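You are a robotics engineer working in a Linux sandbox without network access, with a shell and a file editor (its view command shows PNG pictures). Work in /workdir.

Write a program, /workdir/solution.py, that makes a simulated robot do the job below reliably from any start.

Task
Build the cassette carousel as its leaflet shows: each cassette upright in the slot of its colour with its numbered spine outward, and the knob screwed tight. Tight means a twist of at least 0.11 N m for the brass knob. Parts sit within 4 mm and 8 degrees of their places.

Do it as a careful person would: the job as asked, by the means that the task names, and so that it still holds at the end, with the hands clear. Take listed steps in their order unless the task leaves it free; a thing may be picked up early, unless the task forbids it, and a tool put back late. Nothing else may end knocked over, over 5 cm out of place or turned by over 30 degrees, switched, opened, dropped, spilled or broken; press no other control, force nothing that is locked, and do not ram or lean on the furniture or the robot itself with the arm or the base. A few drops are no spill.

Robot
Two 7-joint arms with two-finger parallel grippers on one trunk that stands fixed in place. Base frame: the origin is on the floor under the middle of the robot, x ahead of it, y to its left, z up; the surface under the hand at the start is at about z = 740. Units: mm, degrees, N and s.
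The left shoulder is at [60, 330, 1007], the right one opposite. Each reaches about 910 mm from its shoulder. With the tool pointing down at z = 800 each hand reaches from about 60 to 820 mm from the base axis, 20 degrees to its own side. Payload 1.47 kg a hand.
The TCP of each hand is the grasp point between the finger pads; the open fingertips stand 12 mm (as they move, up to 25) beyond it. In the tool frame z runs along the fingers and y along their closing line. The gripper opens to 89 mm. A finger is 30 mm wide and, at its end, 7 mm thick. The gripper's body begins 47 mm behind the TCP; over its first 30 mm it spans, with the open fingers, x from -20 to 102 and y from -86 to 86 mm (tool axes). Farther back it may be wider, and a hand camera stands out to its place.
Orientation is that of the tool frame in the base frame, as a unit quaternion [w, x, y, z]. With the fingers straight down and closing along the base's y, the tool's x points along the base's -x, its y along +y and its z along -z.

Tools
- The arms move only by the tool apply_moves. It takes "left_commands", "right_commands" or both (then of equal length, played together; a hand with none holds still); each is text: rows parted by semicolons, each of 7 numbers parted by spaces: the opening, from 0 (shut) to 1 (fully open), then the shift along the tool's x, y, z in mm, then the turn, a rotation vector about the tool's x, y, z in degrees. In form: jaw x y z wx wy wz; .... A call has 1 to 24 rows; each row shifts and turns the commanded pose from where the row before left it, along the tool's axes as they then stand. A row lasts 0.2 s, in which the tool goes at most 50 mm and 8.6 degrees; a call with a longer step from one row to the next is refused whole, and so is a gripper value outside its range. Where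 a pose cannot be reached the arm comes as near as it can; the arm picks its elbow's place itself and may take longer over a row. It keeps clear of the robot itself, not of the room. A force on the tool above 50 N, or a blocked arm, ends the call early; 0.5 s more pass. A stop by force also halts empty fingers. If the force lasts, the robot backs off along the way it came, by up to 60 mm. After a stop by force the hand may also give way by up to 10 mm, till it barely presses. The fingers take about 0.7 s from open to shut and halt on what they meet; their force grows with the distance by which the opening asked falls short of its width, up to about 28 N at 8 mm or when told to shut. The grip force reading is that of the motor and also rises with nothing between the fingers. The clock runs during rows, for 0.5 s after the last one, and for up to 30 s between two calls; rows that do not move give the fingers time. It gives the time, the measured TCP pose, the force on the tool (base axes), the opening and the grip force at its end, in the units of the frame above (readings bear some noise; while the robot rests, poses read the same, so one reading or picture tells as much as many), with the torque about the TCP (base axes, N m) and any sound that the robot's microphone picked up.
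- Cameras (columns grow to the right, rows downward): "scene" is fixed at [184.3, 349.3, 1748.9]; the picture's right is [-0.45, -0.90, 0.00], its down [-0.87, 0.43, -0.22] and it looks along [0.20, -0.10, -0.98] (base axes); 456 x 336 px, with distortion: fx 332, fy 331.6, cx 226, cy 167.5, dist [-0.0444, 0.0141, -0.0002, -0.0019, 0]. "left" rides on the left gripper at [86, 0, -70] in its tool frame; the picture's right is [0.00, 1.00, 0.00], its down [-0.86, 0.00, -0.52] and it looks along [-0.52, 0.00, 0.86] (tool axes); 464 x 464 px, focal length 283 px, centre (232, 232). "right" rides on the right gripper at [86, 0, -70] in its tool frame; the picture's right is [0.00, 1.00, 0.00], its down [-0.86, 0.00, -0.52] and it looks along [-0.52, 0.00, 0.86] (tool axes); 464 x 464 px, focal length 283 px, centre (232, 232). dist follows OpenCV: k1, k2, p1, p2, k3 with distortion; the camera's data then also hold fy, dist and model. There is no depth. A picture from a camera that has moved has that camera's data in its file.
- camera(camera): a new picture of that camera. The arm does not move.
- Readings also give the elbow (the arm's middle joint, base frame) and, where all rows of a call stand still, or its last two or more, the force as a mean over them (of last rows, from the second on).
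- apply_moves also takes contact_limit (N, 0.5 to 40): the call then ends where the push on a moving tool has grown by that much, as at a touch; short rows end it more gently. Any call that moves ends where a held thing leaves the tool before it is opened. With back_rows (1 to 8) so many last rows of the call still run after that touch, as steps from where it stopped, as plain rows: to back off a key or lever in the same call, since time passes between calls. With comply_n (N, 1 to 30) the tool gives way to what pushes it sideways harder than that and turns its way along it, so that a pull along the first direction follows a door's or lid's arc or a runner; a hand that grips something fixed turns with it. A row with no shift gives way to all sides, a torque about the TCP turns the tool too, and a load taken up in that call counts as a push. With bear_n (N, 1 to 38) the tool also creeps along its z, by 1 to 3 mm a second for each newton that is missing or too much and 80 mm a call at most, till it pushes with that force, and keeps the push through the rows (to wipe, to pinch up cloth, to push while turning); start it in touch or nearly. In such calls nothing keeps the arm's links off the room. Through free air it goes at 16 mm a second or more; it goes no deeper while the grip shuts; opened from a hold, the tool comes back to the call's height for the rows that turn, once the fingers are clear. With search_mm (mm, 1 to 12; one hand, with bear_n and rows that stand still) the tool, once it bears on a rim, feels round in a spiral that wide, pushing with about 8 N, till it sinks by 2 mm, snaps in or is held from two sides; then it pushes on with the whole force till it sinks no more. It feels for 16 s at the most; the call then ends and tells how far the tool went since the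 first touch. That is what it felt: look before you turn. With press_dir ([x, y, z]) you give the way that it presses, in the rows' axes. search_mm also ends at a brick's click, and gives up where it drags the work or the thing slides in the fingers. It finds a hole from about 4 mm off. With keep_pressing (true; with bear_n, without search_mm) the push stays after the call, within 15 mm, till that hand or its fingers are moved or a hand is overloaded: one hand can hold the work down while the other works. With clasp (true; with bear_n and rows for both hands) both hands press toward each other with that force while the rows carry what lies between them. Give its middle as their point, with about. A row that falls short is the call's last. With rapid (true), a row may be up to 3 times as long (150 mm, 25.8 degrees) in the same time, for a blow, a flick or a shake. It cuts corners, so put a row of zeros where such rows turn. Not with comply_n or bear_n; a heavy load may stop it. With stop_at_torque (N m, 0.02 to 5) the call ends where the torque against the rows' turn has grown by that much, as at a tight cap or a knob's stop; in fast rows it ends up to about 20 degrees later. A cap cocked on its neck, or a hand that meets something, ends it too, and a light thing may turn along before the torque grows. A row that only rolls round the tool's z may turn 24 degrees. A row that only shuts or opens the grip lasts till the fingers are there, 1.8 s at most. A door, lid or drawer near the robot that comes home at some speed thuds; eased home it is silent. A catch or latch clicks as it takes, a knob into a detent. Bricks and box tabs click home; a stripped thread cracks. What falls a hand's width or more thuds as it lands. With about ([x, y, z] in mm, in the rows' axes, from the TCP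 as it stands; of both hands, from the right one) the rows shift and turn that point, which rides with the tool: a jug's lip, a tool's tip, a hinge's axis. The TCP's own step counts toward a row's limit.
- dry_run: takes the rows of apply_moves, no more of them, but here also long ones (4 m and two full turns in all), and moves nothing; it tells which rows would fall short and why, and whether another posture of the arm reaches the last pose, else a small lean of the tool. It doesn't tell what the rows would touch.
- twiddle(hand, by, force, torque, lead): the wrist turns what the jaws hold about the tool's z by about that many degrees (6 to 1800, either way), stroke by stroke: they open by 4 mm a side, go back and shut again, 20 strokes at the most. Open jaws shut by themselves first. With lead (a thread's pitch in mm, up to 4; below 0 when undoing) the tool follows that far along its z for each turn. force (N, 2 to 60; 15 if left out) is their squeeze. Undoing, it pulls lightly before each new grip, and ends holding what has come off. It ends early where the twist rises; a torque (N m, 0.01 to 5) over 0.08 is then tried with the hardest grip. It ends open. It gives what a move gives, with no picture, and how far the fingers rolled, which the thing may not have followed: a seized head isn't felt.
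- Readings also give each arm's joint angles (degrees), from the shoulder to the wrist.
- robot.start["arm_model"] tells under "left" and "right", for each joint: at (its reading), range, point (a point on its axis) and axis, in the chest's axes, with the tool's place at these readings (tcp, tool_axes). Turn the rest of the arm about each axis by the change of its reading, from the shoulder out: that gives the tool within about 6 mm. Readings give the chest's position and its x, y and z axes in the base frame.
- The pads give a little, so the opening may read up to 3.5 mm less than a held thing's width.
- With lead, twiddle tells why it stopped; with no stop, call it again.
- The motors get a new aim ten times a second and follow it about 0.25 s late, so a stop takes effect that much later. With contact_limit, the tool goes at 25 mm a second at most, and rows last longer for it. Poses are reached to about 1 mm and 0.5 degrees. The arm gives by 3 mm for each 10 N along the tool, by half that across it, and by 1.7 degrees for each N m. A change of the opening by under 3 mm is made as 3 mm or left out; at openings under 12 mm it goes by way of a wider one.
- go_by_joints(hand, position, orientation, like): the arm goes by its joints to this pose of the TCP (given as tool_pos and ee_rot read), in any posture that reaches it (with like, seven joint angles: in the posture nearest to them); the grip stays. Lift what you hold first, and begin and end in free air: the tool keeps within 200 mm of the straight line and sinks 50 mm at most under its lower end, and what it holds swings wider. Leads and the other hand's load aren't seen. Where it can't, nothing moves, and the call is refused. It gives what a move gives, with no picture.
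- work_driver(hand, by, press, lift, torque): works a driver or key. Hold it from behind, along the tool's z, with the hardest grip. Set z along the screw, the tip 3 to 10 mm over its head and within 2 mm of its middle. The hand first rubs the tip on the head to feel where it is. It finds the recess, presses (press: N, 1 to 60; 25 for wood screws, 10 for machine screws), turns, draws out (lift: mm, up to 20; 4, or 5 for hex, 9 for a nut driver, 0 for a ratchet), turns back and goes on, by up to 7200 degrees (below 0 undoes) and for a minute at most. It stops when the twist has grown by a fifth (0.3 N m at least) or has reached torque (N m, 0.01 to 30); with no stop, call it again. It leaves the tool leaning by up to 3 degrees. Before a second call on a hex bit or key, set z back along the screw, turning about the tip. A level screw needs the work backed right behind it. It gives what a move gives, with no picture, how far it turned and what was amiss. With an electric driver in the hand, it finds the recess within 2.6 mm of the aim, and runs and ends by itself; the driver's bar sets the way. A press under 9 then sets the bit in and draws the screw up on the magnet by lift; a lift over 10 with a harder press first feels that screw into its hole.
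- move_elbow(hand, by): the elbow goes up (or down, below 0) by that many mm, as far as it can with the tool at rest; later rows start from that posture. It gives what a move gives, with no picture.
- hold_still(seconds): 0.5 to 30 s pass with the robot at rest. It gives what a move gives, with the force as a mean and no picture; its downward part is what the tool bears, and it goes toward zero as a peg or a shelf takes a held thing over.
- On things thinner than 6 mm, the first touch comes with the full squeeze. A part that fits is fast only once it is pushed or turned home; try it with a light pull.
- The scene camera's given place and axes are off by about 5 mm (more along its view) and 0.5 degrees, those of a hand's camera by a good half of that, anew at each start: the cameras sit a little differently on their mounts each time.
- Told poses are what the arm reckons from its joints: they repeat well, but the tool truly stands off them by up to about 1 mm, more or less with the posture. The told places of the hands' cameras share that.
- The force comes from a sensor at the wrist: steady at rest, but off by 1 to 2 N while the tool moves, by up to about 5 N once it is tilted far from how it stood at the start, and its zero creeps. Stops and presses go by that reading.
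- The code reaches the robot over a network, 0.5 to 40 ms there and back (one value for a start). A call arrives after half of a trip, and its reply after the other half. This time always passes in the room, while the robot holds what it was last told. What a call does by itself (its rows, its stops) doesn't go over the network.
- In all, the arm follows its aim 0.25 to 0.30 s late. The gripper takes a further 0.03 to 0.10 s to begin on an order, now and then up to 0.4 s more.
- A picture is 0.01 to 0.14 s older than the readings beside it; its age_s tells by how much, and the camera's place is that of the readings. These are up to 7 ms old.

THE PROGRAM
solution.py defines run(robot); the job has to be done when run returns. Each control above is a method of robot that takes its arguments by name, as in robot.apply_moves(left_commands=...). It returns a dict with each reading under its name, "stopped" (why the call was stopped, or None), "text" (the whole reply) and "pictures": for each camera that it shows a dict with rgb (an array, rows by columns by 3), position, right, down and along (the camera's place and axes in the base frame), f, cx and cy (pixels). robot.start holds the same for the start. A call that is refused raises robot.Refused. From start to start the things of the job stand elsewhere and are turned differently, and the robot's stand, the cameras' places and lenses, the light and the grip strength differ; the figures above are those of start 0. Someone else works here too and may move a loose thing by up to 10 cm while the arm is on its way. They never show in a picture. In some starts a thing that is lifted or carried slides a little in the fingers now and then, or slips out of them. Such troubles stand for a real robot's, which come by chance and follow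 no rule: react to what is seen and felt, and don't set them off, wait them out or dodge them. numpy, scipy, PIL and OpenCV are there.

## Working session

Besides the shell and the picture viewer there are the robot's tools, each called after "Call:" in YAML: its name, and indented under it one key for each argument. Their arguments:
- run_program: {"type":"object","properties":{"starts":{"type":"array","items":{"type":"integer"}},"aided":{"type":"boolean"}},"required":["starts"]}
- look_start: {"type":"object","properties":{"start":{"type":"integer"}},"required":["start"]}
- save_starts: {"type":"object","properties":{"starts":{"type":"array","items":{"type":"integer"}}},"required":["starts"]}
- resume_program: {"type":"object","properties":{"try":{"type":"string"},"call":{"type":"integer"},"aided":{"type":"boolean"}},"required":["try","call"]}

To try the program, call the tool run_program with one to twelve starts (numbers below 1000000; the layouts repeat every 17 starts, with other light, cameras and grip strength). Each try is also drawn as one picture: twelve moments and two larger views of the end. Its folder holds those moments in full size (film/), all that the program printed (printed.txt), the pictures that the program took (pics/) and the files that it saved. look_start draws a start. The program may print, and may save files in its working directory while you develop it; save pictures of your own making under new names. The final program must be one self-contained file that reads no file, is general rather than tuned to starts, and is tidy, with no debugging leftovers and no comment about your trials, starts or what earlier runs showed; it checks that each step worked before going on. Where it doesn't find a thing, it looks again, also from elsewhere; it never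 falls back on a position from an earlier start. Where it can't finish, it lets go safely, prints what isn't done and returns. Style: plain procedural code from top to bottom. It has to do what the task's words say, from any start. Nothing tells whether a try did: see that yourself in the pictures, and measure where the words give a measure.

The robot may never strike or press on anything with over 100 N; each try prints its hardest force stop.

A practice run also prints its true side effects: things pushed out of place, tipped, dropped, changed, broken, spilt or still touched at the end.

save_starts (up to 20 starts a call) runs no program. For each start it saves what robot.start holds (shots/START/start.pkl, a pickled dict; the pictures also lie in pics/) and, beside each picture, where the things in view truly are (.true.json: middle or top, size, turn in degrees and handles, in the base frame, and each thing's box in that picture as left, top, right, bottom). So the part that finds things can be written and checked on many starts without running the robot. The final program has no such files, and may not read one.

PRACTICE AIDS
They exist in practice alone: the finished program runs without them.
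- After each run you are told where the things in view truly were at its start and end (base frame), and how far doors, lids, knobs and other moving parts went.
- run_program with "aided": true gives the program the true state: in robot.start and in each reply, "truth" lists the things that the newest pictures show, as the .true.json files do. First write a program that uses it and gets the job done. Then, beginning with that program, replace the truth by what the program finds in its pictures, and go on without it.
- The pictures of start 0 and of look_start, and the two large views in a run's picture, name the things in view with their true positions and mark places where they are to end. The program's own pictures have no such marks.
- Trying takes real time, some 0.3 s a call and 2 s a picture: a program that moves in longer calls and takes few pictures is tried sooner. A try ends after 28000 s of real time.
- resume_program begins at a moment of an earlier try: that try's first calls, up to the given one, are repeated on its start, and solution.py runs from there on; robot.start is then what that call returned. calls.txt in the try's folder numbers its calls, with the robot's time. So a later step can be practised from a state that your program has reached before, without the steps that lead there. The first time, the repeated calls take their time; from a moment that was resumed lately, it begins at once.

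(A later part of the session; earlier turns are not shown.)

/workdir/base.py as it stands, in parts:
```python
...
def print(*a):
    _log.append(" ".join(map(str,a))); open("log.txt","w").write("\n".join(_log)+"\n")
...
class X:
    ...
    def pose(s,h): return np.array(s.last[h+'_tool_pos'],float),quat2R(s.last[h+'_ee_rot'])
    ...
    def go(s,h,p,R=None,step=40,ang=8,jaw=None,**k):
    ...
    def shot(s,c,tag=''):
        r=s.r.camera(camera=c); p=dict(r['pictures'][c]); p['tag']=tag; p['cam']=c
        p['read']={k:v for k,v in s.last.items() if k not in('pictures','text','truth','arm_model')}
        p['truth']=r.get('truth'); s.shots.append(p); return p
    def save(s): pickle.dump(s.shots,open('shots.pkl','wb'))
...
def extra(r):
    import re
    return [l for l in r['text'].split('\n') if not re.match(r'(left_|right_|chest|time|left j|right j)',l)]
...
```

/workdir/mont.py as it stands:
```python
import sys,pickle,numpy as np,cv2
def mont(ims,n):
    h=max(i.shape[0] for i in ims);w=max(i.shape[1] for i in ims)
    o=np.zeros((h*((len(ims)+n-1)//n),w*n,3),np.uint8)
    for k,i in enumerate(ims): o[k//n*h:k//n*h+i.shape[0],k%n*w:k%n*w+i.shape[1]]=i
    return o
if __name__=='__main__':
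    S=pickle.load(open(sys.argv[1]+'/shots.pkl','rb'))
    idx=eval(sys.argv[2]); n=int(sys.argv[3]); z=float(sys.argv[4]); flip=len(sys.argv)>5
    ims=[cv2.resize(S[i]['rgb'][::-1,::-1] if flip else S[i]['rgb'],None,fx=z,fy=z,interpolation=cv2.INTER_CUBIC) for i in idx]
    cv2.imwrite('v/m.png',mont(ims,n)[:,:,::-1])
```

View /workdir/start0/pics/000_scene.png

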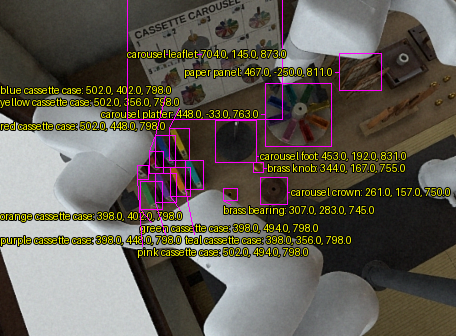

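```bash
cd /workdir; ls -la runs/*/ | head -150; python3 -c "
import pickle
s=pickle.load(open('shots/0/start.pkl','rb'))
print(s.keys()); print(s['arm_model']); print(s['text'])
print({k:(v if k!='rgb' else v.shape) for k,v in s['pictures']['left'].items()})
print({k:(v if k!='rgb' else v.shape) for k,v in s['pictures']['scene'].items()})
"
```

```text
runs/002_start1/:
total 12
drwxr-xr-x  3 agent agent 4096 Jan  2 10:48 .
drwxr-xr-x 22 agent agent 4096 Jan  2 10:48 ..
drwxr-xr-x  2 agent agent 4096 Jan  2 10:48 pics

runs/003_start7/:
total 5268
drwxr-xr-x  2 agent agent    4096 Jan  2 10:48 .
drwxr-xr-x 22 agent agent    4096 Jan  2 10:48 ..
-rw-r--r--  1 agent agent     273 Jan  1  1970 calls.txt
-rw-r--r--  1 agent agent  821341 Jan  1  1970 film.png
-rw-r--r--  1 agent agent    2960 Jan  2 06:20 printed.txt
-rw-r--r--  1 agent agent 4547277 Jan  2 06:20 shots.pkl
-rw-r--r--  1 agent agent    3322 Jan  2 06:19 solution.py

runs/004_start7/:
total 10580
drwxr-xr-x  2 agent agent    4096 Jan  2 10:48 .
drwxr-xr-x 22 agent agent    4096 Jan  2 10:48 ..
-rw-r--r--  1 agent agent     765 Jan  1  1970 calls.txt
-rw-r--r--  1 agent agent 1060132 Jan  1  1970 film.png
-rw-r--r--  1 agent agent    3362 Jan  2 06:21 printed.txt
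-rw-r--r--  1 agent agent 9745432 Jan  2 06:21 shots.pkl
-rw-r--r--  1 agent agent    4464 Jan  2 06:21 solution.py

runs/005_start8/:
total 6652
drwxr-xr-x  2 agent agent    4096 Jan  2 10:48 .
drwxr-xr-x 22 agent agent    4096 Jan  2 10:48 ..
-rw-r--r--  1 agent agent     466 Jan  1  1970 calls.txt
-rw-r--r--  1 agent agent  960310 Jan  1  1970 film.png
-rw-r--r--  1 agent agent    1561 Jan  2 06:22 printed.txt
-rw-r--r--  1 agent agent 5826693 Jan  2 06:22 shots.pkl
-rw-r--r--  1 agent agent    3653 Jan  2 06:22 solution.py

runs/006_start7/:
total 5672
drwxr-xr-x  2 agent agent    4096 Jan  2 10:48 .
drwxr-xr-x 22 agent agent    4096 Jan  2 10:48 ..
-rw-r--r--  1 agent agent    1015 Jan  1  1970 calls.txt
-rw-r--r--  1 agent agent 1225534 Jan  1  1970 film.png
-rw-r--r--  1 agent agent    7904 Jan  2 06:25 printed.txt
-rw-r--r--  1 agent agent 4547918 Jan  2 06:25 shots.pkl
-rw-r--r--  1 agent agent    5187 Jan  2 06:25 solution.py

runs/007_start24/:
total 5672
drwxr-xr-x  2 agent agent    4096 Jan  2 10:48 .
drwxr-xr-x 22 agent agent    4096 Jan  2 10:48 ..
-rw-r--r--  1 agent agent     568 Jan  1  1970 calls.txt
-rw-r--r--  1 agent agent 1232800 Jan  1  1970 film.png
-rw-r--r--  1 agent agent    2268 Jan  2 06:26 printed.txt
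-rw-r--r--  1 agent agent 4547713 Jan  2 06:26 shots.pkl
-rw-r--r--  1 agent agent    4155 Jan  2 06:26 solution.py

runs/007_start7/:
total 3480
drwxr-xr-x  2 agent agent    4096 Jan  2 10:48 .
drwxr-xr-x 22 agent agent    4096 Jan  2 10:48 ..
-rw-r--r--  1 agent agent     356 Jan  1  1970 calls.txt
-rw-r--r--  1 agent agent  936527 Jan  1  1970 film.png
-rw-r--r--  1 agent agent    1413 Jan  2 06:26 printed.txt
-rw-r--r--  1 agent agent 2598311 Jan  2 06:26 shots.pkl
-rw-r--r--  1 agent agent    4155 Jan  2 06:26 solution.py

runs/008_start24/:
total 3168
drwxr-xr-x  2 agent agent    4096 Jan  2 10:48 .
drwxr-xr-x 22 agent agent    4096 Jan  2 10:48 ..
-rw-r--r--  1 agent agent     779 Jan  1  1970 calls.txt
-rw-r--r--  1 agent agent 1266604 Jan  1  1970 film.png
-rw-r--r--  1 agent agent    3032 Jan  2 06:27 printed.txt
-rw-r--r--  1 agent agent 1948980 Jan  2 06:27 shots.pkl
-rw-r--r--  1 agent agent    4712 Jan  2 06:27 solution.py

runs/009_start24/:
total 1636
drwxr-xr-x  2 agent agent    4096 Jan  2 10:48 .
drwxr-xr-x 22 agent agent    4096 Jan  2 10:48 ..
-rw-r--r--  1 agent agent     634 Jan  1  1970 calls.txt
-rw-r--r--  1 agent agent 1002264 Jan  1  1970 film.png
-rw-r--r--  1 agent agent     587 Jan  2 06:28 printed.txt
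-rw-r--r--  1 agent agent  649925 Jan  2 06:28 shots.pkl
-rw-r--r--  1 agent agent    3801 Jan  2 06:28 solution.py

runs/010_start24/:
total 1548
drwxr-xr-x  2 agent agent   4096 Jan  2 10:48 .
drwxr-xr-x 22 agent agent   4096 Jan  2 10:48 ..
-rw-r--r--  1 agent agent    815 Jan  1  1970 calls.txt
-rw-r--r--  1 agent agent 913028 Jan  1  1970 film.png
-rw-r--r--  1 agent agent   1030 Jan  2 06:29 printed.txt
-rw-r--r--  1 agent agent 649597 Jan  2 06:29 shots.pkl
-rw-r--r--  1 agent agent   3730 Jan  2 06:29 solution.py

runs/011_start24/:
total 3484
drwxr-xr-x  2 agent agent    4096 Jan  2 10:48 .
drwxr-xr-x 22 agent agent    4096 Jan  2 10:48 ..
-rw-r--r--  1 agent agent     756 Jan  1  1970 calls.txt
-rw-r--r--  1 agent agent  944886 Jan  1  1970 film.png
-rw-r--r--  1 agent agent     967 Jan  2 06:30 printed.txt
-rw-r--r--  1 agent agent 2598381 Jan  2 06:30 shots.pkl
-rw-r--r--  1 agent agent    3959 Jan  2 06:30 solution.py

runs/012_start24/:
total 1656
drwxr-xr-x  2 agent agent    4096 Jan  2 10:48 .
drwxr-xr-x 22 agent agent    4096 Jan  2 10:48 ..
-rw-r--r--  1 agent agent    1064 Jan  1  1970 calls.txt
-rw-r--r--  1 agent agent 1020118 Jan  1  1970 film.png
-rw-r--r--  1 agent agent    1979 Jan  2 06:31 printed.txt
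-rw-r--r--  1 agent agent  649696 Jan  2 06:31 shots.pkl
-rw-r--r--  1 agent agent    3800 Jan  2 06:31 solution.py

runs/013_start24/:
total 1080
drwxr-xr-x  2 agent agent    4096 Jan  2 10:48 .
drwxr-xr-x 22 agent agent    4096 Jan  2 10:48 ..
-rw-r--r--  1 agent agent     727 Jan  1  1970 calls.txt
-rw-r--r--  1 agent agent 1082814 Jan  1  1970 film.png
-rw-r--r--  1 agent agent    1286 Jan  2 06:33 printed.txt
-rw-r--r--  1 agent agent    3863 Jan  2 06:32 solution.py

runs/014_start24/:
total 980
drwxr-xr-x  2 agent agent   4096 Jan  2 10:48 .
drwxr-xr-x 22 agent agent   4096 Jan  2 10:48 ..
-rw-r--r--  1 agent agent   1103 Jan  1  1970 calls.txt
-rw-r--r--  1 agent agent 979056 Jan  1  1970 film.png
-rw-r--r--  1 agent agent   2127 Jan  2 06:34 printed.txt
-rw-r--r--  1 agent agent   3888 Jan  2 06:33 solution.py

runs/015_start24/:
total 1120
drwxr-xr-x  2 agent agent    4096 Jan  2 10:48 .
drwxr-xr-x 22 agent agent    4096 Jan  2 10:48 ..
-rw-r--r--  1 agent agent    1418 Jan  1  1970 calls.txt
-rw-r--r--  1 agent agent 1124396 Jan  1  1970 film.png
-rw-r--r--  1 agent agent     997 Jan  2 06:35 printed.txt
-rw-r--r--  1 agent agent    3769 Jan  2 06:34 solution.py

runs/016_start0/:
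total 6360
drwxr-xr-x  2 agent agent    4096 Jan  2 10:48 .
drwxr-xr-x 22 agent agent    4096 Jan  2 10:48 ..
-rw-r--r--  1 agent agent    1740 Jan  1  1970 calls.txt
-rw-r--r--  1 agent agent 1283406 Jan  1  1970 film.png
-rw-r--r--  1 agent agent    7405 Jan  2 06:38 log.txt
dict_keys(['stopped', 'text', 'time', 'left_tool_pos', 'left_ee_rot', 'left_wrist_force', 'left_torque', 'left_finger_gap', 'left_grasp_force', 'left_joint angles', 'left_elbow', 'right_tool_pos', 'right_ee_rot', 'right_wrist_force', 'right_torque', 'right_finger_gap', 'right_grasp_force', 'right_joint angles', 'right_elbow', 'chest position', 'chest axes', 'pictures', 'arm_model'])
{'left': {'at': [-46.14, -19.83, 19.07, 114.9, 6.41, 83.94, 151.22], 'range': [[-175.0, 175.0], [-116.0, 118.0], [-175.0, 175.0], [-3.0, 181.0], [-175.0, 175.0], [-95.0, 178.0], [-175.0, 175.0]], 'point': [[60.0, 330.0, 0.0], [60.0, 330.0, 0.0], [-8.9, 258.3, 275.6], [35.8, 280.1, 292.5], [345.6, 440.5, 333.0], [345.6, 440.5, 333.0], [412.2, 477.1, 236.0]], 'axis': [[0.0, 0.0, -1.0], [-0.721, 0.6929, 0.0], [0.2351, 0.2446, -0.9407], [-0.4684, 0.8765, 0.1109], [-0.8715, -0.479, 0.1052], [-0.4817, 0.8763, -0.0002], [-0.0004, 0.0, 1.0]], 'slides': [False, False, False, False, False, False, False], 'tcp': [412.3, 477.1, 86.3], 'tool_axes': [[-1.0, -0.0004, -0.0004], [-0.0004, 1.0, 0.0], [0.0004, 0.0, -1.0]]}, 'right': {'at': [37.25, 13.59, 6.45, 90.84, -1.57, 75.62, -136.1], 'range': [[-175.0, 175.0], [-116.0, 118.0], [-175.0, 175.0], [-3.0, 181.0], [-175.0, 175.0], [-95.0, 178.0], [-175.0, 175.0]], 'point': [[60.0, -330.0, 0.0], [60.0, -330.0, 0.0], [114.8, -288.3, 284.8], [151.6, -252.9, 272.5], [406.0, -11.0, 262.7], [406.0, -11.0, 262.7], [460.8, 41.7, 165.8]], 'axis': [[0.0, 0.0, 1.0], [-0.6053, 0.796, 0.0], [0.1871, 0.1422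, 0.972], [-0.6883, 0.7249, 0.0264], [0.698, 0.6718, -0.2478], [-0.6935, 0.7205, -0.0002], [0.0005, 0.0002, -1.0]], 'slides': [False, False, False, False, False, False, False], 'tcp': [460.9, 41.7, 16.0], 'tool_axes': [[-1.0, -0.0001, -0.0005], [-0.0001, 1.0, 0.0002], [0.0005, 0.0002, -1.0]]}}
time: 0.0
left_tool_pos: [412.2, 477.1, 1093.2]
left_ee_rot: [0.0, 0.0, 1.0, 0.0]
left_wrist_force: [0.0, 0.0, 0.0]
left_torque: [0.0, 0.0, 0.0]
left_finger_gap: 88.8
left_grasp_force: 0.1
left_joint angles: [-46.1, -19.8, 19.1, 114.9, 6.4, 83.9, 151.2]
left_elbow: [35.8, 280.1, 1299.0]
right_tool_pos: [461.1, 41.8, 1023.0]
right_ee_rot: [0.0, 0.0, 1.0, 0.0]
right_wrist_force: [0.0, 0.0, 0.0]
right_torque: [0.0, 0.0, 0.0]
right_finger_gap: 88.8
right_grasp_force: 0.0
right_joint angles: [37.2, 13.6, 6.4, 90.8, -1.6, 75.6, -136.1]
right_elbow: [152.0, -253.0, 1279.8]
chest position: [0.1, -0.1, 1006.9]
chest axes: [[1.0, 0.0, 0.0], [0.0, 1.0, 0.0], [0.0, 0.0, 1.0]]
{'position': array([ 325.7,  477.8, 1164.6]), 'right': array([-0.0018,  1.    ,  0.001 ]), 'down': array([0.8565, 0.001 , 0.5162]), 'along': array([ 0.5162,  0.0018, -0.8565]), 'f': 282.6, 'cx': 232.0, 'cy': 232.0, 'age_s': 0.041, 'rgb': (464, 464, 3)}
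{'position': array([ 184.3,  349.3, 1748.9]), 'right': array([-0.4454, -0.8953,  0.    ]), 'down': array([-0.8737,  0.4346, -0.2186]), 'along': array([ 0.1957, -0.0974, -0.9758]), 'f': 332.0, 'cx': 226.0, 'cy': 167.5, 'fy': 331.6, 'dist': array([-0.0444,  0.0141, -0.0002, -0.0019,  0.    ]), 'model': 'radial', 'age_s': 0.115, 'rgb': (336, 456, 3)}
```

```bash
cd /workdir; python3 -c "
import pickle
for r in ['003_start7','004_start7','005_start8','006_start7','016_start0','016_start24','017_start24','018_start24','019_start24']:
    try:
        S=pickle.load(open('runs/'+r+'/shots.pkl','rb')); print(r,[(i,s['cam'][0],s['tag']) for i,s in enumerate(S)])
    except Exception as e: print(r,e)
"; python3 mont.py runs/004_start7 "[0,1,2,3,4,5,6,7,8,9,10,11]" 4 1 f
```

```text
003_start7 [(0, 'r', ''), (1, 'r', ''), (2, 'r', ''), (3, 'r', ''), (4, 'r', ''), (5, 'r', ''), (6, 'r', '')]
004_start7 [(0, 'r', 'platter top'), (1, 'r', 'platter top close'), (2, 'r', 'platter obl'), (3, 'r', 'crown top'), (4, 'r', 'crown side'), (5, 'l', 'bearing top'), (6, 'l', 'column top'), (7, 'l', 'spindle top'), (8, 'l', 'spindle side'), (9, 'l', 'spindle side'), (10, 'l', 'spindle side'), (11, 'l', 'rack'), (12, 'l', 'rack'), (13, 'l', 'rack'), (14, 'l', 'rack')]
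005_start8 [(0, 'l', 'xz open'), (1, 'l', 'xz .45'), (2, 'l', 'yz .45'), (3, 'l', 'yz open'), (4, 'l', 'yz .18'), (5, 'l', 'yz 0'), (6, 'r', 'xz .45'), (7, 'r', 'yz .45'), (8, 'r', 'yz open')]
006_start7 [(0, 'l', 'held bearing'), (1, 'l', 'bearing over'), (2, 'l', 'bearing over'), (3, 'l', 'bearing on'), (4, 'l', 'pre platter'), (5, 'l', 'held platter'), (6, 'l', 'platter over')]
016_start0 [(0, 'l', 'column'), (1, 'l', 'column'), (2, 'l', 'crown'), (3, 'l', 'crown'), (4, 'l', 'platter'), (5, 'l', 'platter'), (6, 'l', 'bearing'), (7, 'l', 'bearing')]
016_start24 [(0, 'l', 'column'), (1, 'l', 'crown'), (2, 'l', 'crown'), (3, 'l', 'platter'), (4, 'l', 'platter'), (5, 'l', 'bearing'), (6, 'l', 'bearing')]
017_start24 [(0, 'l', ''), (1, 'l', 'platter'), (2, 'l', 'platter'), (3, 'l', 'held platter'), (4, 'l', '')]
018_start24 [(0, 'l', 'column'), (1, 'l', 'held column'), (2, 'l', 'column'), (3, 'l', 'over column'), (4, 'l', 'green'), (5, 'l', 'held green'), (6, 'l', 'over green'), (7, 'l', 'after'), (8, 'l', 'yellow'), (9, 'l', 'held yellow'), (10, 'l', 'over yellow'), (11, 'l', 'after'), (12, 'l', 'crown'), (13, 'l', 'held crown'), (14, 'l', 'crown'), (15, 'l', 'over crown'), (16, 'l', 'knob'), (17, 'l', 'held knob'), (18, 'l', 'knob'), (19, 'l', 'over knob')]
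019_start24 [Errno 2] No such file or directory: 'runs/019_start24/shots.pkl'
```

View /workdir/v/m.png

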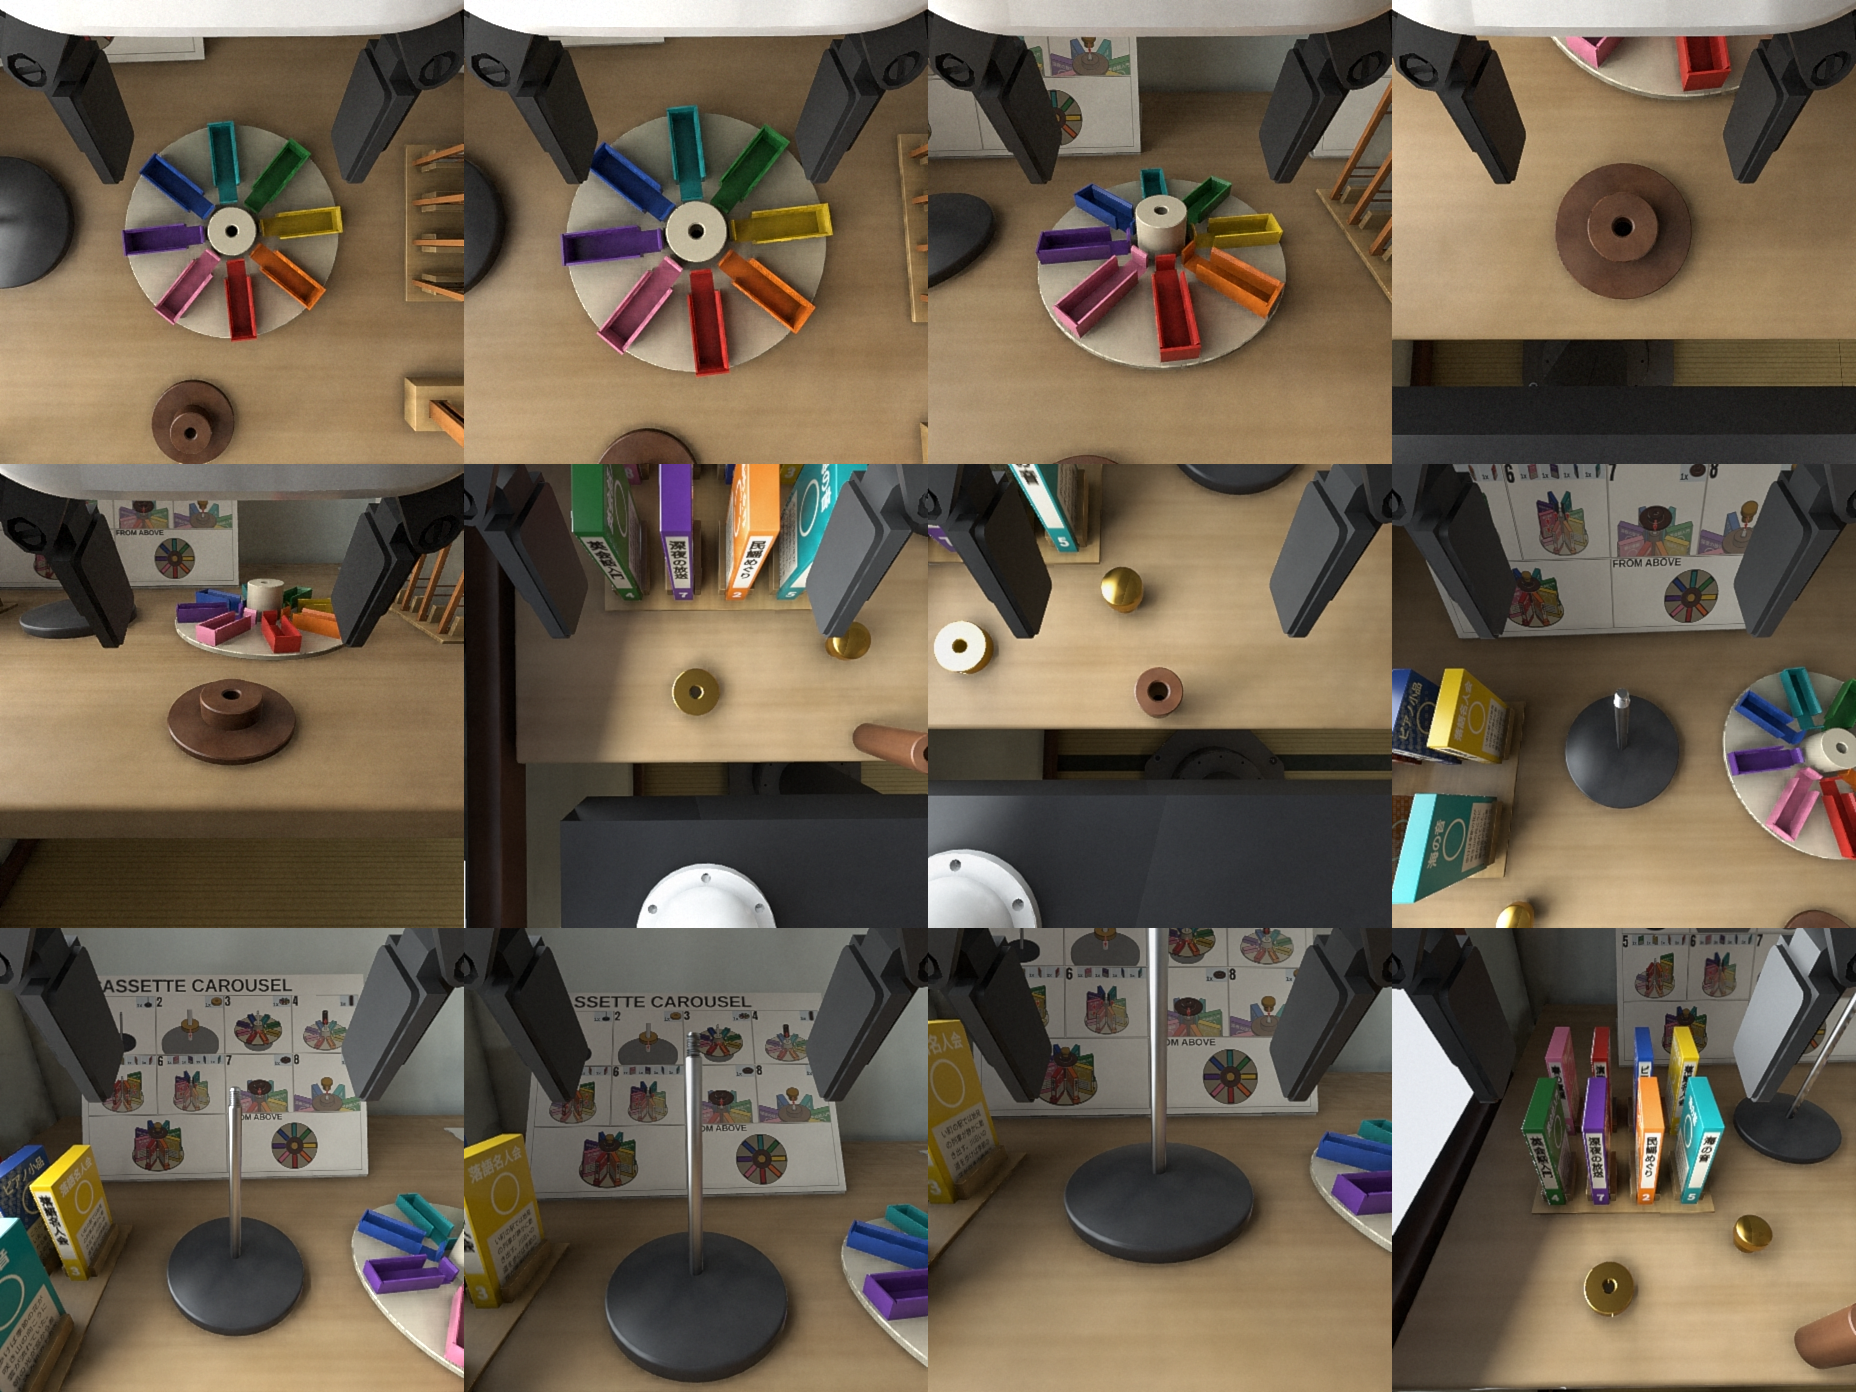

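```bash
cd /workdir; python3 mont.py runs/018_start24 "[1,2,3,4,5,6,7,9,10,11,13,14,15,16,17,19]" 4 1 f; cat runs/018_start24/log.txt | cut -c1-220 | tail -70; cat runs/019_start24/log.txt runs/019_start24/printed.txt | cut -c1-400
```

```text
left go [ 398.  394. 1060.] err [ 0.  -0.3  0.3] 0.16 F [0.3, 0.2, -1.0] gap 16.8 J [-7, -26, -2, 126, -1, 79, -9] 
lift [398.0, 393.7, 1060.3] [0.3, 0.2, -1.0] [-0.02, 0.06, 0.0] 16.8  []
left go [ 534.7   70.1 1060. ] err [ 1.  -0.2  0.4] 0.18 F [0.6, 0.2, -0.5] gap 16.8 J [1, 14, 32, 85, -7, 82, 175] 
left go [534.7  70.1 915. ] err [-0.4  0.5 -0.2] 0.21 F [0.5, 0.2, -1.0] gap 16.8 J [10, 17, 19, 105, -6, 58, 175] 
   TRUE green cassette case [535.0, 69.0, 863.0] 52.0 0 [809.0, 918.0]
left go [534.5  71.2 912. ] err [-0.5 -0.8 -0.1] 0.3 F [0.6, 0.0, -0.6] gap 16.8 J [11, 17, 19, 105, -6, 58, 175] 
left go [534.5  71.2 870. ] err [ 1.1 -0.1 13. ] 0.51 F [0.6, 0.1, 0.3] gap 16.8 J [11, 19, 18, 107, -7, 54, 176] stopped in row 9 (left hand): the force on the tool changed by as much
in [535.6, 71.1, 883.0] [0.6, 0.1, 0.3] [0.04, 0.14, 0.01] 16.8 stopped in row 9 (left hand): the force on the too ["stopped in row 9 (left hand): the force on the tool changed by as much as was asked; the commanded pose
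   TRUE green cassette case [536.0, 70.0, 831.0] 52.0 0 [777.0, 886.0]
   TRUE carousel platter [484.0, 109.0, 794.0] -83.0 1 [769.0, 820.0]
turned [492.8, 46.7, 883.2] [0.8, -0.4, -0.1] [0.04, 0.09, 0.0] 16.8  []
   TRUE green cassette case [493.0, 45.0, 832.0] 7.0 0 [777.0, 886.0]
   TRUE carousel platter [484.0, 109.0, 794.0] -127.0 1 [770.0, 819.0]
   TRUE carousel foot [484.0, 110.0, 831.0] -112.0 0 [740.0, 922.0]
left grip 0.4 36.0 0.0 [0.7, -0.1, 0.0] None
left go [ 492.8   46.7 1043.2] err [ 0.  -0.1 -0.5] 0.0 F [0.7, -0.1, -0.4] gap 36.0 J [9, 8, 26, 95, -3, 77, 133] 
   TRUE green cassette case [493.0, 44.0, 831.0] 7.0 1 [776.0, 886.0]
   TRUE carousel platter [484.0, 109.0, 794.0] -127.0 1 [770.0, 819.0]
left go [ 502  256 1010] err [ 0.8 -0.2  0.6] 0.16 F [0.7, -0.2, 0.0] gap 36.0 J [-3, -5, 12, 115, 1, 69, 8] 
left go [502 256 900] err [-0.5 -0.4  0.1] 0.0 F [0.4, 0.0, 0.1] gap 36.0 J [-3, 0, 12, 127, 0, 51, 9] 
left go [502. 256. 890.] err [-0.5  0.8 -0.4] 0.0 F [0.5, 0.0, -0.1] gap 36.0 J [-3, 1, 12, 128, 0, 49, 9] 
left go [502. 256. 850.] err [ 0.6 -0.1  0.2] 0.0 F [0.7, -0.1, 0.0] gap 36.0 J [-2, 5, 12, 131, -1, 43, 10] 
left grip 0 16.8 28.0 [0.8, -0.1, 0.2] None
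left go [502. 256. 880.] err [-0.3 -0.4  0. ] 0.0 F [0.4, 0.0, -0.8] gap 16.8 J [-2, 2, 12, 129, 0, 48, 10] 
lift [501.7, 255.6, 880.0] [0.4, 0.0, -0.8] [0.01, 0.07, 0.0] 16.8  []
left go [ 502.  256. 1060.] err [ 0.4 -0.1 -0.3] 0.26 F [0.5, 0.0, -0.9] gap 16.8 J [-2, -6, 11, 108, 1, 77, 8] 
lift [502.4, 255.9, 1059.7] [0.5, 0.0, -0.9] [0.0, 0.07, 0.0] 16.8  []
left go [ 444.9   59.1 1060. ] err [ 0.4 -0.4 -0.5] 0.16 F [0.4, 0.0, -0.9] gap 16.8 J [6, -1, 27, 103, 1, 78, 86] 
left go [444.9  59.1 915. ] err [-0.7  0.4  0.8] 0.23 F [0.4, 0.0, -0.8] gap 16.8 J [7, 3, 27, 121, -2, 54, 88] 
   TRUE yellow cassette case [444.0, 59.0, 864.0] -38.0 0 [809.0, 919.0]
left go [445.8  59.1 912. ] err [ 0.7 -0.1 -0.6] 0.42 F [0.5, 0.1, -0.7] gap 16.8 J [8, 4, 27, 121, -3, 54, 89] 
left go [445.8  59.1 870. ] err [ 0.7 -0.  29. ] 0.42 F [0.2, 0.2, 0.3] gap 16.8 J [8, 5, 27, 122, -3, 52, 89] stopped in row 4 (left hand): the force on the tool changed by as much
in [446.5, 59.1, 899.0] [0.2, 0.2, 0.3] [-0.03, 0.07, 0.02] 16.8 stopped in row 4 (left hand): the force on the too ["stopped in row 4 (left hand): the force on the tool changed by as much as was asked; the commanded pos
   TRUE yellow cassette case [446.0, 59.0, 847.0] -38.0 1 [793.0, 902.0]
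   TRUE carousel platter [484.0, 109.0, 794.0] -127.0 1 [769.0, 819.0]
turned [422.1, 100.8, 899.2] [0.5, 0.0, -0.7] [0.02, 0.07, 0.01] 16.8  []
   TRUE yellow cassette case [421.0, 101.0, 848.0] -83.0 0 [793.0, 902.0]
   TRUE carousel platter [484.0, 110.0, 794.0] -129.0 1 [769.0, 819.0]
   TRUE carousel foot [484.0, 110.0, 831.0] -112.0 0 [740.0, 922.0]
left grip 0.4 36.0 0.0 [0.5, -0.1, 0.0] None
left go [ 422.   100.8 1059.2] err [-0.7 -0.5  0.7] 0.0 F [0.5, 0.4, -0.3] gap 36.0 J [6, -10, 24, 112, 4, 77, 35] 
   TRUE yellow cassette case [417.0, 102.0, 831.0] -84.0 1 [777.0, 886.0]
   TRUE carousel platter [484.0, 110.0, 794.0] -129.0 1 [770.0, 819.0]
left go [ 282  -78 1010] err [-0.3  0.6 -1.2] 0.45 F [0.5, 0.0, -0.1] gap 62.1 J [7, -4, 52, 112, 3, 69, 168] 
left go [282 -78 830] err [-0.6  0.5  0. ] 0.28 F [0.3, 0.1, -0.2] gap 62.1 J [43, 11, 18, 128, -5, 41, 175] 
left go [282. -78. 820.] err [0.1 0.1 0. ] 0.37 F [0.4, 0.2, 0.2] gap 62.1 J [43, 12, 18, 129, -6, 39, 176] 
left go [282. -78. 770.] err [ 0.3 -0.1  0.3] 0.34 F [0.4, 0.2, 0.0] gap 62.1 J [51, 18, 10, 129, -5, 31, 175] 
left grip 0 38.4 27.6 [0.3, 0.1, 0.1] None
left go [282. -78. 977.] err [-0.3 -0.3 -0.9] 0.31 F [0.4, 0.1, -0.4] gap 38.4 J [49, -1, 11, 116, 0, 64, 171] 
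crown [281.7, -78.3, 976.1] [0.4, 0.1, -0.4] [-0.01, 0.05, 0.0] 38.4  []
left go [484.3 109.5 977. ] err [ 1.9 -1.4  0.9] 0.37 F [0.6, 0.0, -0.2] gap 38.4 J [32, 1, -4, 113, 0, 64, 137] 
[486. 108. 957.]
left go [484.5 109.6 957. ] err [-0.4  0.3 -0.4] 0.12 F [0.8, 0.2, -0.3] gap 38.4 J [31, 2, -4, 116, 0, 61, 137] 
left go [484.5 109.6 915. ] err [-0.1 -0.3  4.9] 0.12 F [0.4, 0.3, 0.4] gap 38.4 J [31, 4, -4, 119, 0, 56, 137] stopped in row 9 (left hand): the force on the tool changed by as much
crown down [484.4, 109.3, 919.9] [0.4, 0.3, 0.4] [0.01, 0.07, 0.01] 38.4 stopped in row 9 (left hand): the force on the too ["stopped in row 9 (left hand): the force on the tool changed by as much as was asked; the comma
left grip 0.6 53.2 0.0 [0.5, 0.2, -0.1] None
left go [ 484.3  109.5 1050. ] err [-1.   0.3 -1.1] 0.17 F [0.5, 0.1, -0.3] gap 53.2 J [31, 0, -3, 104, 0, 76, 137] 
   TRUE carousel crown [484.0, 109.0, 899.0] -36.0 0 [889.0, 910.0]
left go [ 322  208 1010] err [1.  0.4 0.7] 0.4 F [0.4, 0.1, 0.2] gap 62.4 J [32, -37, -6, 142, -3, 75, 118] 
left go [322 208 835] err [-0.5 -0.3  0.4] 0.34 F [0.6, -0.2, 0.0] gap 62.4 J [32, -22, -7, 163, -4, 39, 118] 
left go [322. 208. 825.] err [ 0.2 -0.4  0.4] 0.2 F [0.6, 0.0, 0.0] gap 62.4 J [32, -20, -8, 163, -4, 37, 117] 
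left go [322. 208. 775.] err [ 0.9  0.5 -0.7] 0.34 F [0.5, -0.1, 0.0] gap 62.4 J [32, -9, -8, 165, -2, 23, 116] 
left grip 0 31.6 27.8 [0.6, 0.0, -0.1] None
left go [322. 208. 982.] err [-1.5 -0.2 -0.5] 0.18 F [0.8, 0.1, -1.3] gap 31.6 J [32, -37, -6, 147, -4, 70, 119] 
knob [320.5, 207.8, 981.5] [0.8, 0.1, -1.3] [-0.02, 0.12, 0.0] 31.6  []
left go [484.3 109.5 982. ] err [ 0.7 -0.4  0.7] 0.16 F [0.3, 0.2, -1.4] gap 31.6 J [32, 1, -5, 112, 0, 65, 117] 
[485. 108. 964.]
left go [484.3 110.6 962. ] err [ 0.3 -0.3  1.1] 0.41 F [0.8, -0.2, -1.2] gap 31.6 J [32, 1, -5, 115, 0, 62, 117] 
left go [484.3 110.6 935. ] err [ 0.   0.  16.4] 0.36 F [0.6, 0.0, 0.0] gap 31.6 J [32, 2, -5, 117, 0, 60, 117] stopped in row 4 (left hand): the force on the tool changed by as much
knob down [484.3, 110.6, 951.4] [0.6, 0.0, 0.0] [0.0, 0.11, 0.01] 31.6 stopped in row 4 (left hand): the force on the too ["stopped in row 4 (left hand): the force on the tool changed by as much as was asked; the command
tw [484.7, 109.3, 957.4] [0.3, 0.2, -0.1] [-0.02, 0.04, 0.01] 46.1 -63.7 287.0  ['fingers rolled: 1080.0', 'strokes: 7']
Traceback (most recent call last):
  File "solution.py", line 77, in run
    x.last=robot.twiddle(hand=h,by=1080,force=15,torque=.2,lead=1.25); st('tw'); tr(x,'knob','foot','platter','crown')
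                                                                                 ~~^^^^^^^^^^^^^^^^^^^^^^^^^^^^^^^^^^^
  File "solution.py", line 61, in tr
    o=[[a for a in t if n in a['name']][0] for n in names]
       ~~~~~~~~~~~~~~~~~~~~~~~~~~~~~~~~^^^
IndexError: list index out of range
```

View /workdir/v/m.png

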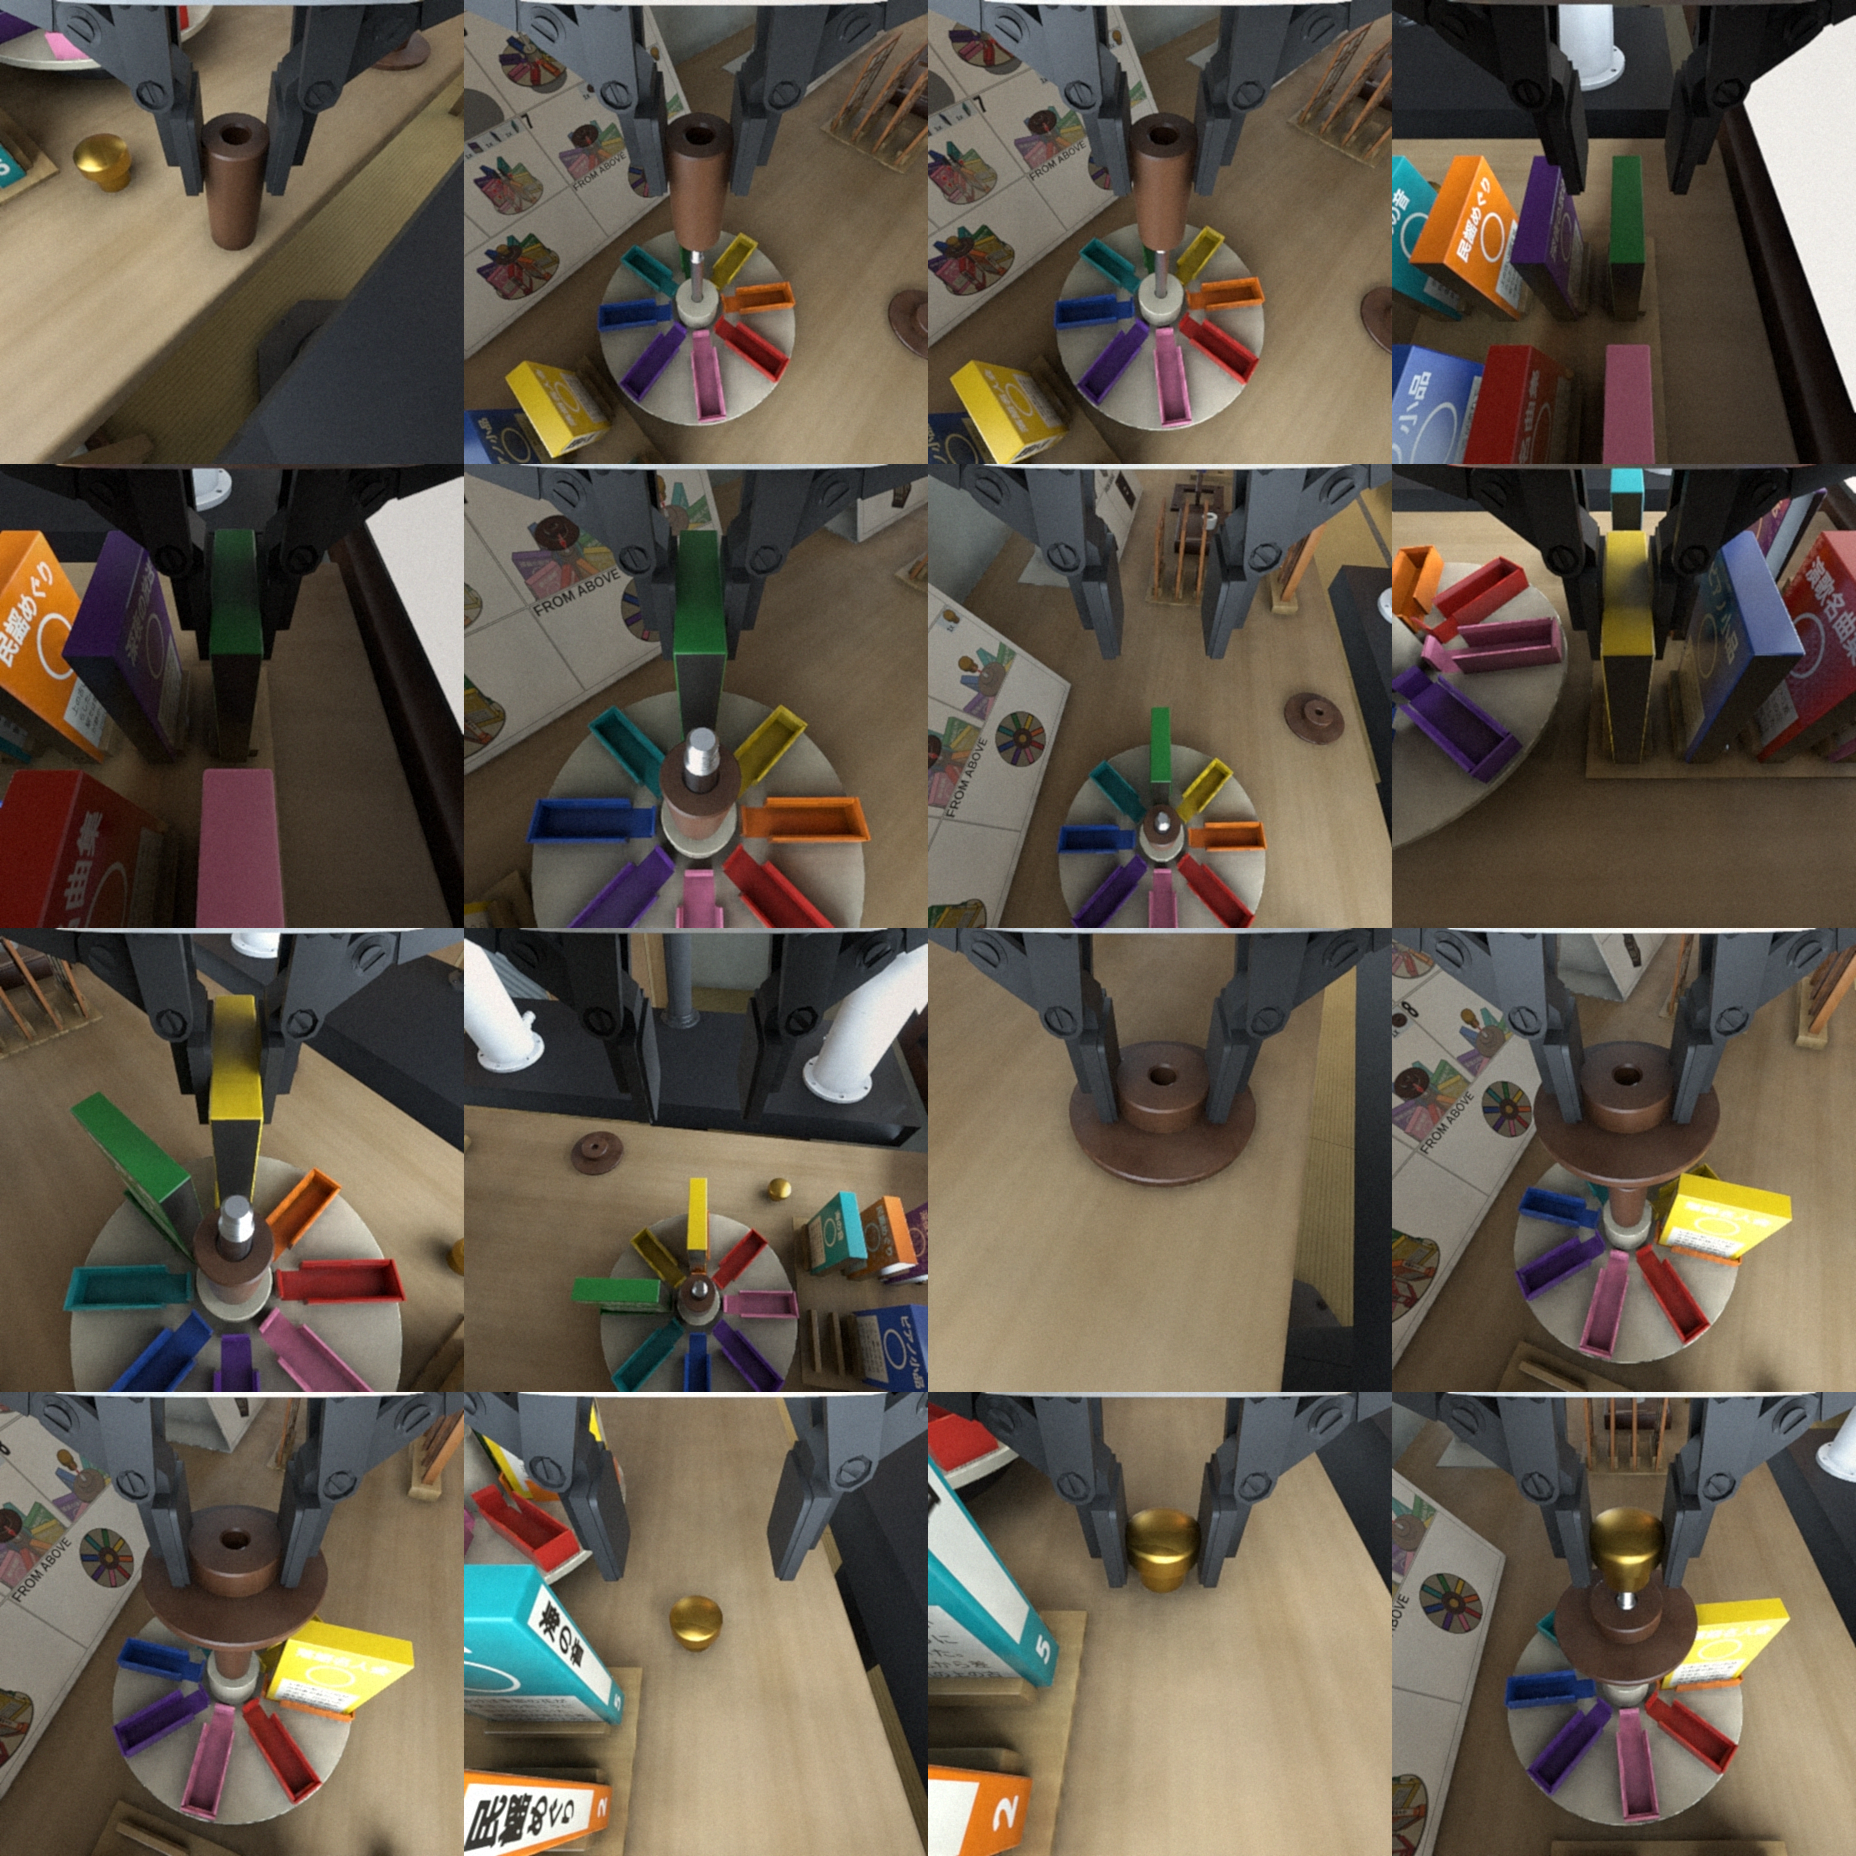

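```bash
cd /workdir; tail -12 runs/018_start24/calls.txt; cat runs/019_start24/calls.txt | tail; cat > e12.py <<'EOF'
def tr2(x,*names):
    t=x.r.camera(camera='left')['truth']
    if isinstance(t,dict): t=t['things']
    t2=x.r.camera(camera='scene')['truth']
    if isinstance(t2,dict): t2=t2['things']
    for n in names:
        for a in [a for a in t+t2 if n in a['name']][:1]: print('   TRUE',a['name'],a['centre'],a['yaw'],a['tilt'],a['foot_top_z'])
def run(robot):
    x=X(robot); h='left'; x.jaw[h]=0
    def st(tag):
        r=x.last; print(tag,r['left_tool_pos'],r['left_wrist_force'],r['left_torque'],r['left_finger_gap'],r['left_joint angles'],r['time'],(r['stopped'] or ''),extra(r))
    st('start')
    x.shot(h,'knob on'); tr2(x,'knob','yellow','platter')
    for k in range(9):
        x.last=robot.twiddle(hand=h,by=360 if k<4 else 720,force=15,torque=.2,lead=1.25); st('tw'); tr2(x,'knob','yellow','platter','foot')
        x.shot(h)
        x.save()
    x.jaw[h]=.6
    x.go(h,x.pose(h)[0]+[0,0,100]);x.shot(h)
    x.save()
EOF
cat base.py e12.py > solution.py
```

```text
212 211.3 s apply_moves
213 211.3 s camera
214 212.1 s apply_moves
215 214.6 s apply_moves
216 216.2 s apply_moves
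217 216.2 s camera
218 217.9 s apply_moves
219 219.7 s apply_moves
220 219.7 s camera
221 220.4 s apply_moves
222 220.4 s camera
223 221.8 s apply_moves
217 215.6 s camera
218 217.4 s apply_moves
219 219.7 s apply_moves
220 219.7 s camera
221 221.3 s apply_moves
222 221.3 s camera
223 222.7 s apply_moves
224 222.7 s camera
225 287.0 s twiddle
226 287.0 s camera
```

Call:
resume_program:
  try: "runs/018_start24"
  call: 223
  aided: true

```text
start 24: the program ran to its end; ended at 441 s after 41 calls; force stops 0; side effects: none; picture: runs/020_start24/film.png
truly, at the start (base frame, mm): carousel foot middle [485.0, 109.0, 831.0], turned -112.0 degrees; brass bearing middle [280.0, 338.0, 745.0], turned -163.0 degrees; carousel platter middle [476.0, -118.0, 763.0], turned -84.0 degrees; red cassette case middle [502.0, 348.0, 798.0], turned -90.0 degrees; orange cassette case middle [398.0, 302.0, 798.0], turned -90.0 degrees; yellow cassette case middle [502.0, 256.0, 798.0], turned -90.0 degrees; green cassette case middle [398.0, 394.0, 798.0], turned -90.0 degrees; teal cassette case middle [398.0, 256.0, 798.0], turned -90.0 degrees; blue cassette case middle [502.0, 302.0, 798.0], turned -90.0 degrees; purple cassette case middle [398.0, 348.0, 798.0], turned -90.0 degrees; pink cassette case middle [502.0, 394.0, 798.0], turned -90.0 degrees; carousel column middle [237.0, 180.0, 776.0], turned -180.0 degrees; carousel crown middle [282.0, -78.0, 750.0], turned -36.0 degrees; brass knob middle [322.0, 208.0, 755.0], turned -115.0 degrees; carousel leaflet middle [740.0, 124.0, 873.0], turned -88.0 degrees
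truly, at the end (base frame, mm): carousel platter middle [484.0, 110.0, 794.0], turned -129.0 degrees; red cassette case middle [502.0, 348.0, 798.0], turned -90.0 degrees; orange cassette case middle [398.0, 302.0, 798.0], turned -90.0 degrees; yellow cassette case middle [417.0, 102.0, 831.0], turned -84.0 degrees; green cassette case middle [490.0, 44.0, 831.0], turned 5.0 degrees; teal cassette case middle [398.0, 256.0, 798.0], turned -90.0 degrees; blue cassette case middle [502.0, 302.0, 798.0], turned -90.0 degrees; purple cassette case middle [398.0, 348.0, 798.0], turned -90.0 degrees; pink cassette case middle [502.0, 394.0, 798.0], turned -90.0 degrees; carousel crown middle [484.0, 109.0, 899.0], turned -36.0 degrees; brass knob middle [484.0, 110.0, 925.0], turned -113.0 degrees; paper panel middle [423.0, -350.0, 811.0], turned -90.0 degrees; lantern post middle [305.0, -317.0, 828.0], turned -90.0 degrees; paper panel middle [467.0, -350.0, 811.0], turned -90.0 degrees; lantern post middle [305.0, -369.0, 828.0], turned 90.0 degrees; paper panel middle [503.0, -350.0, 811.0], turned -90.0 degrees
```

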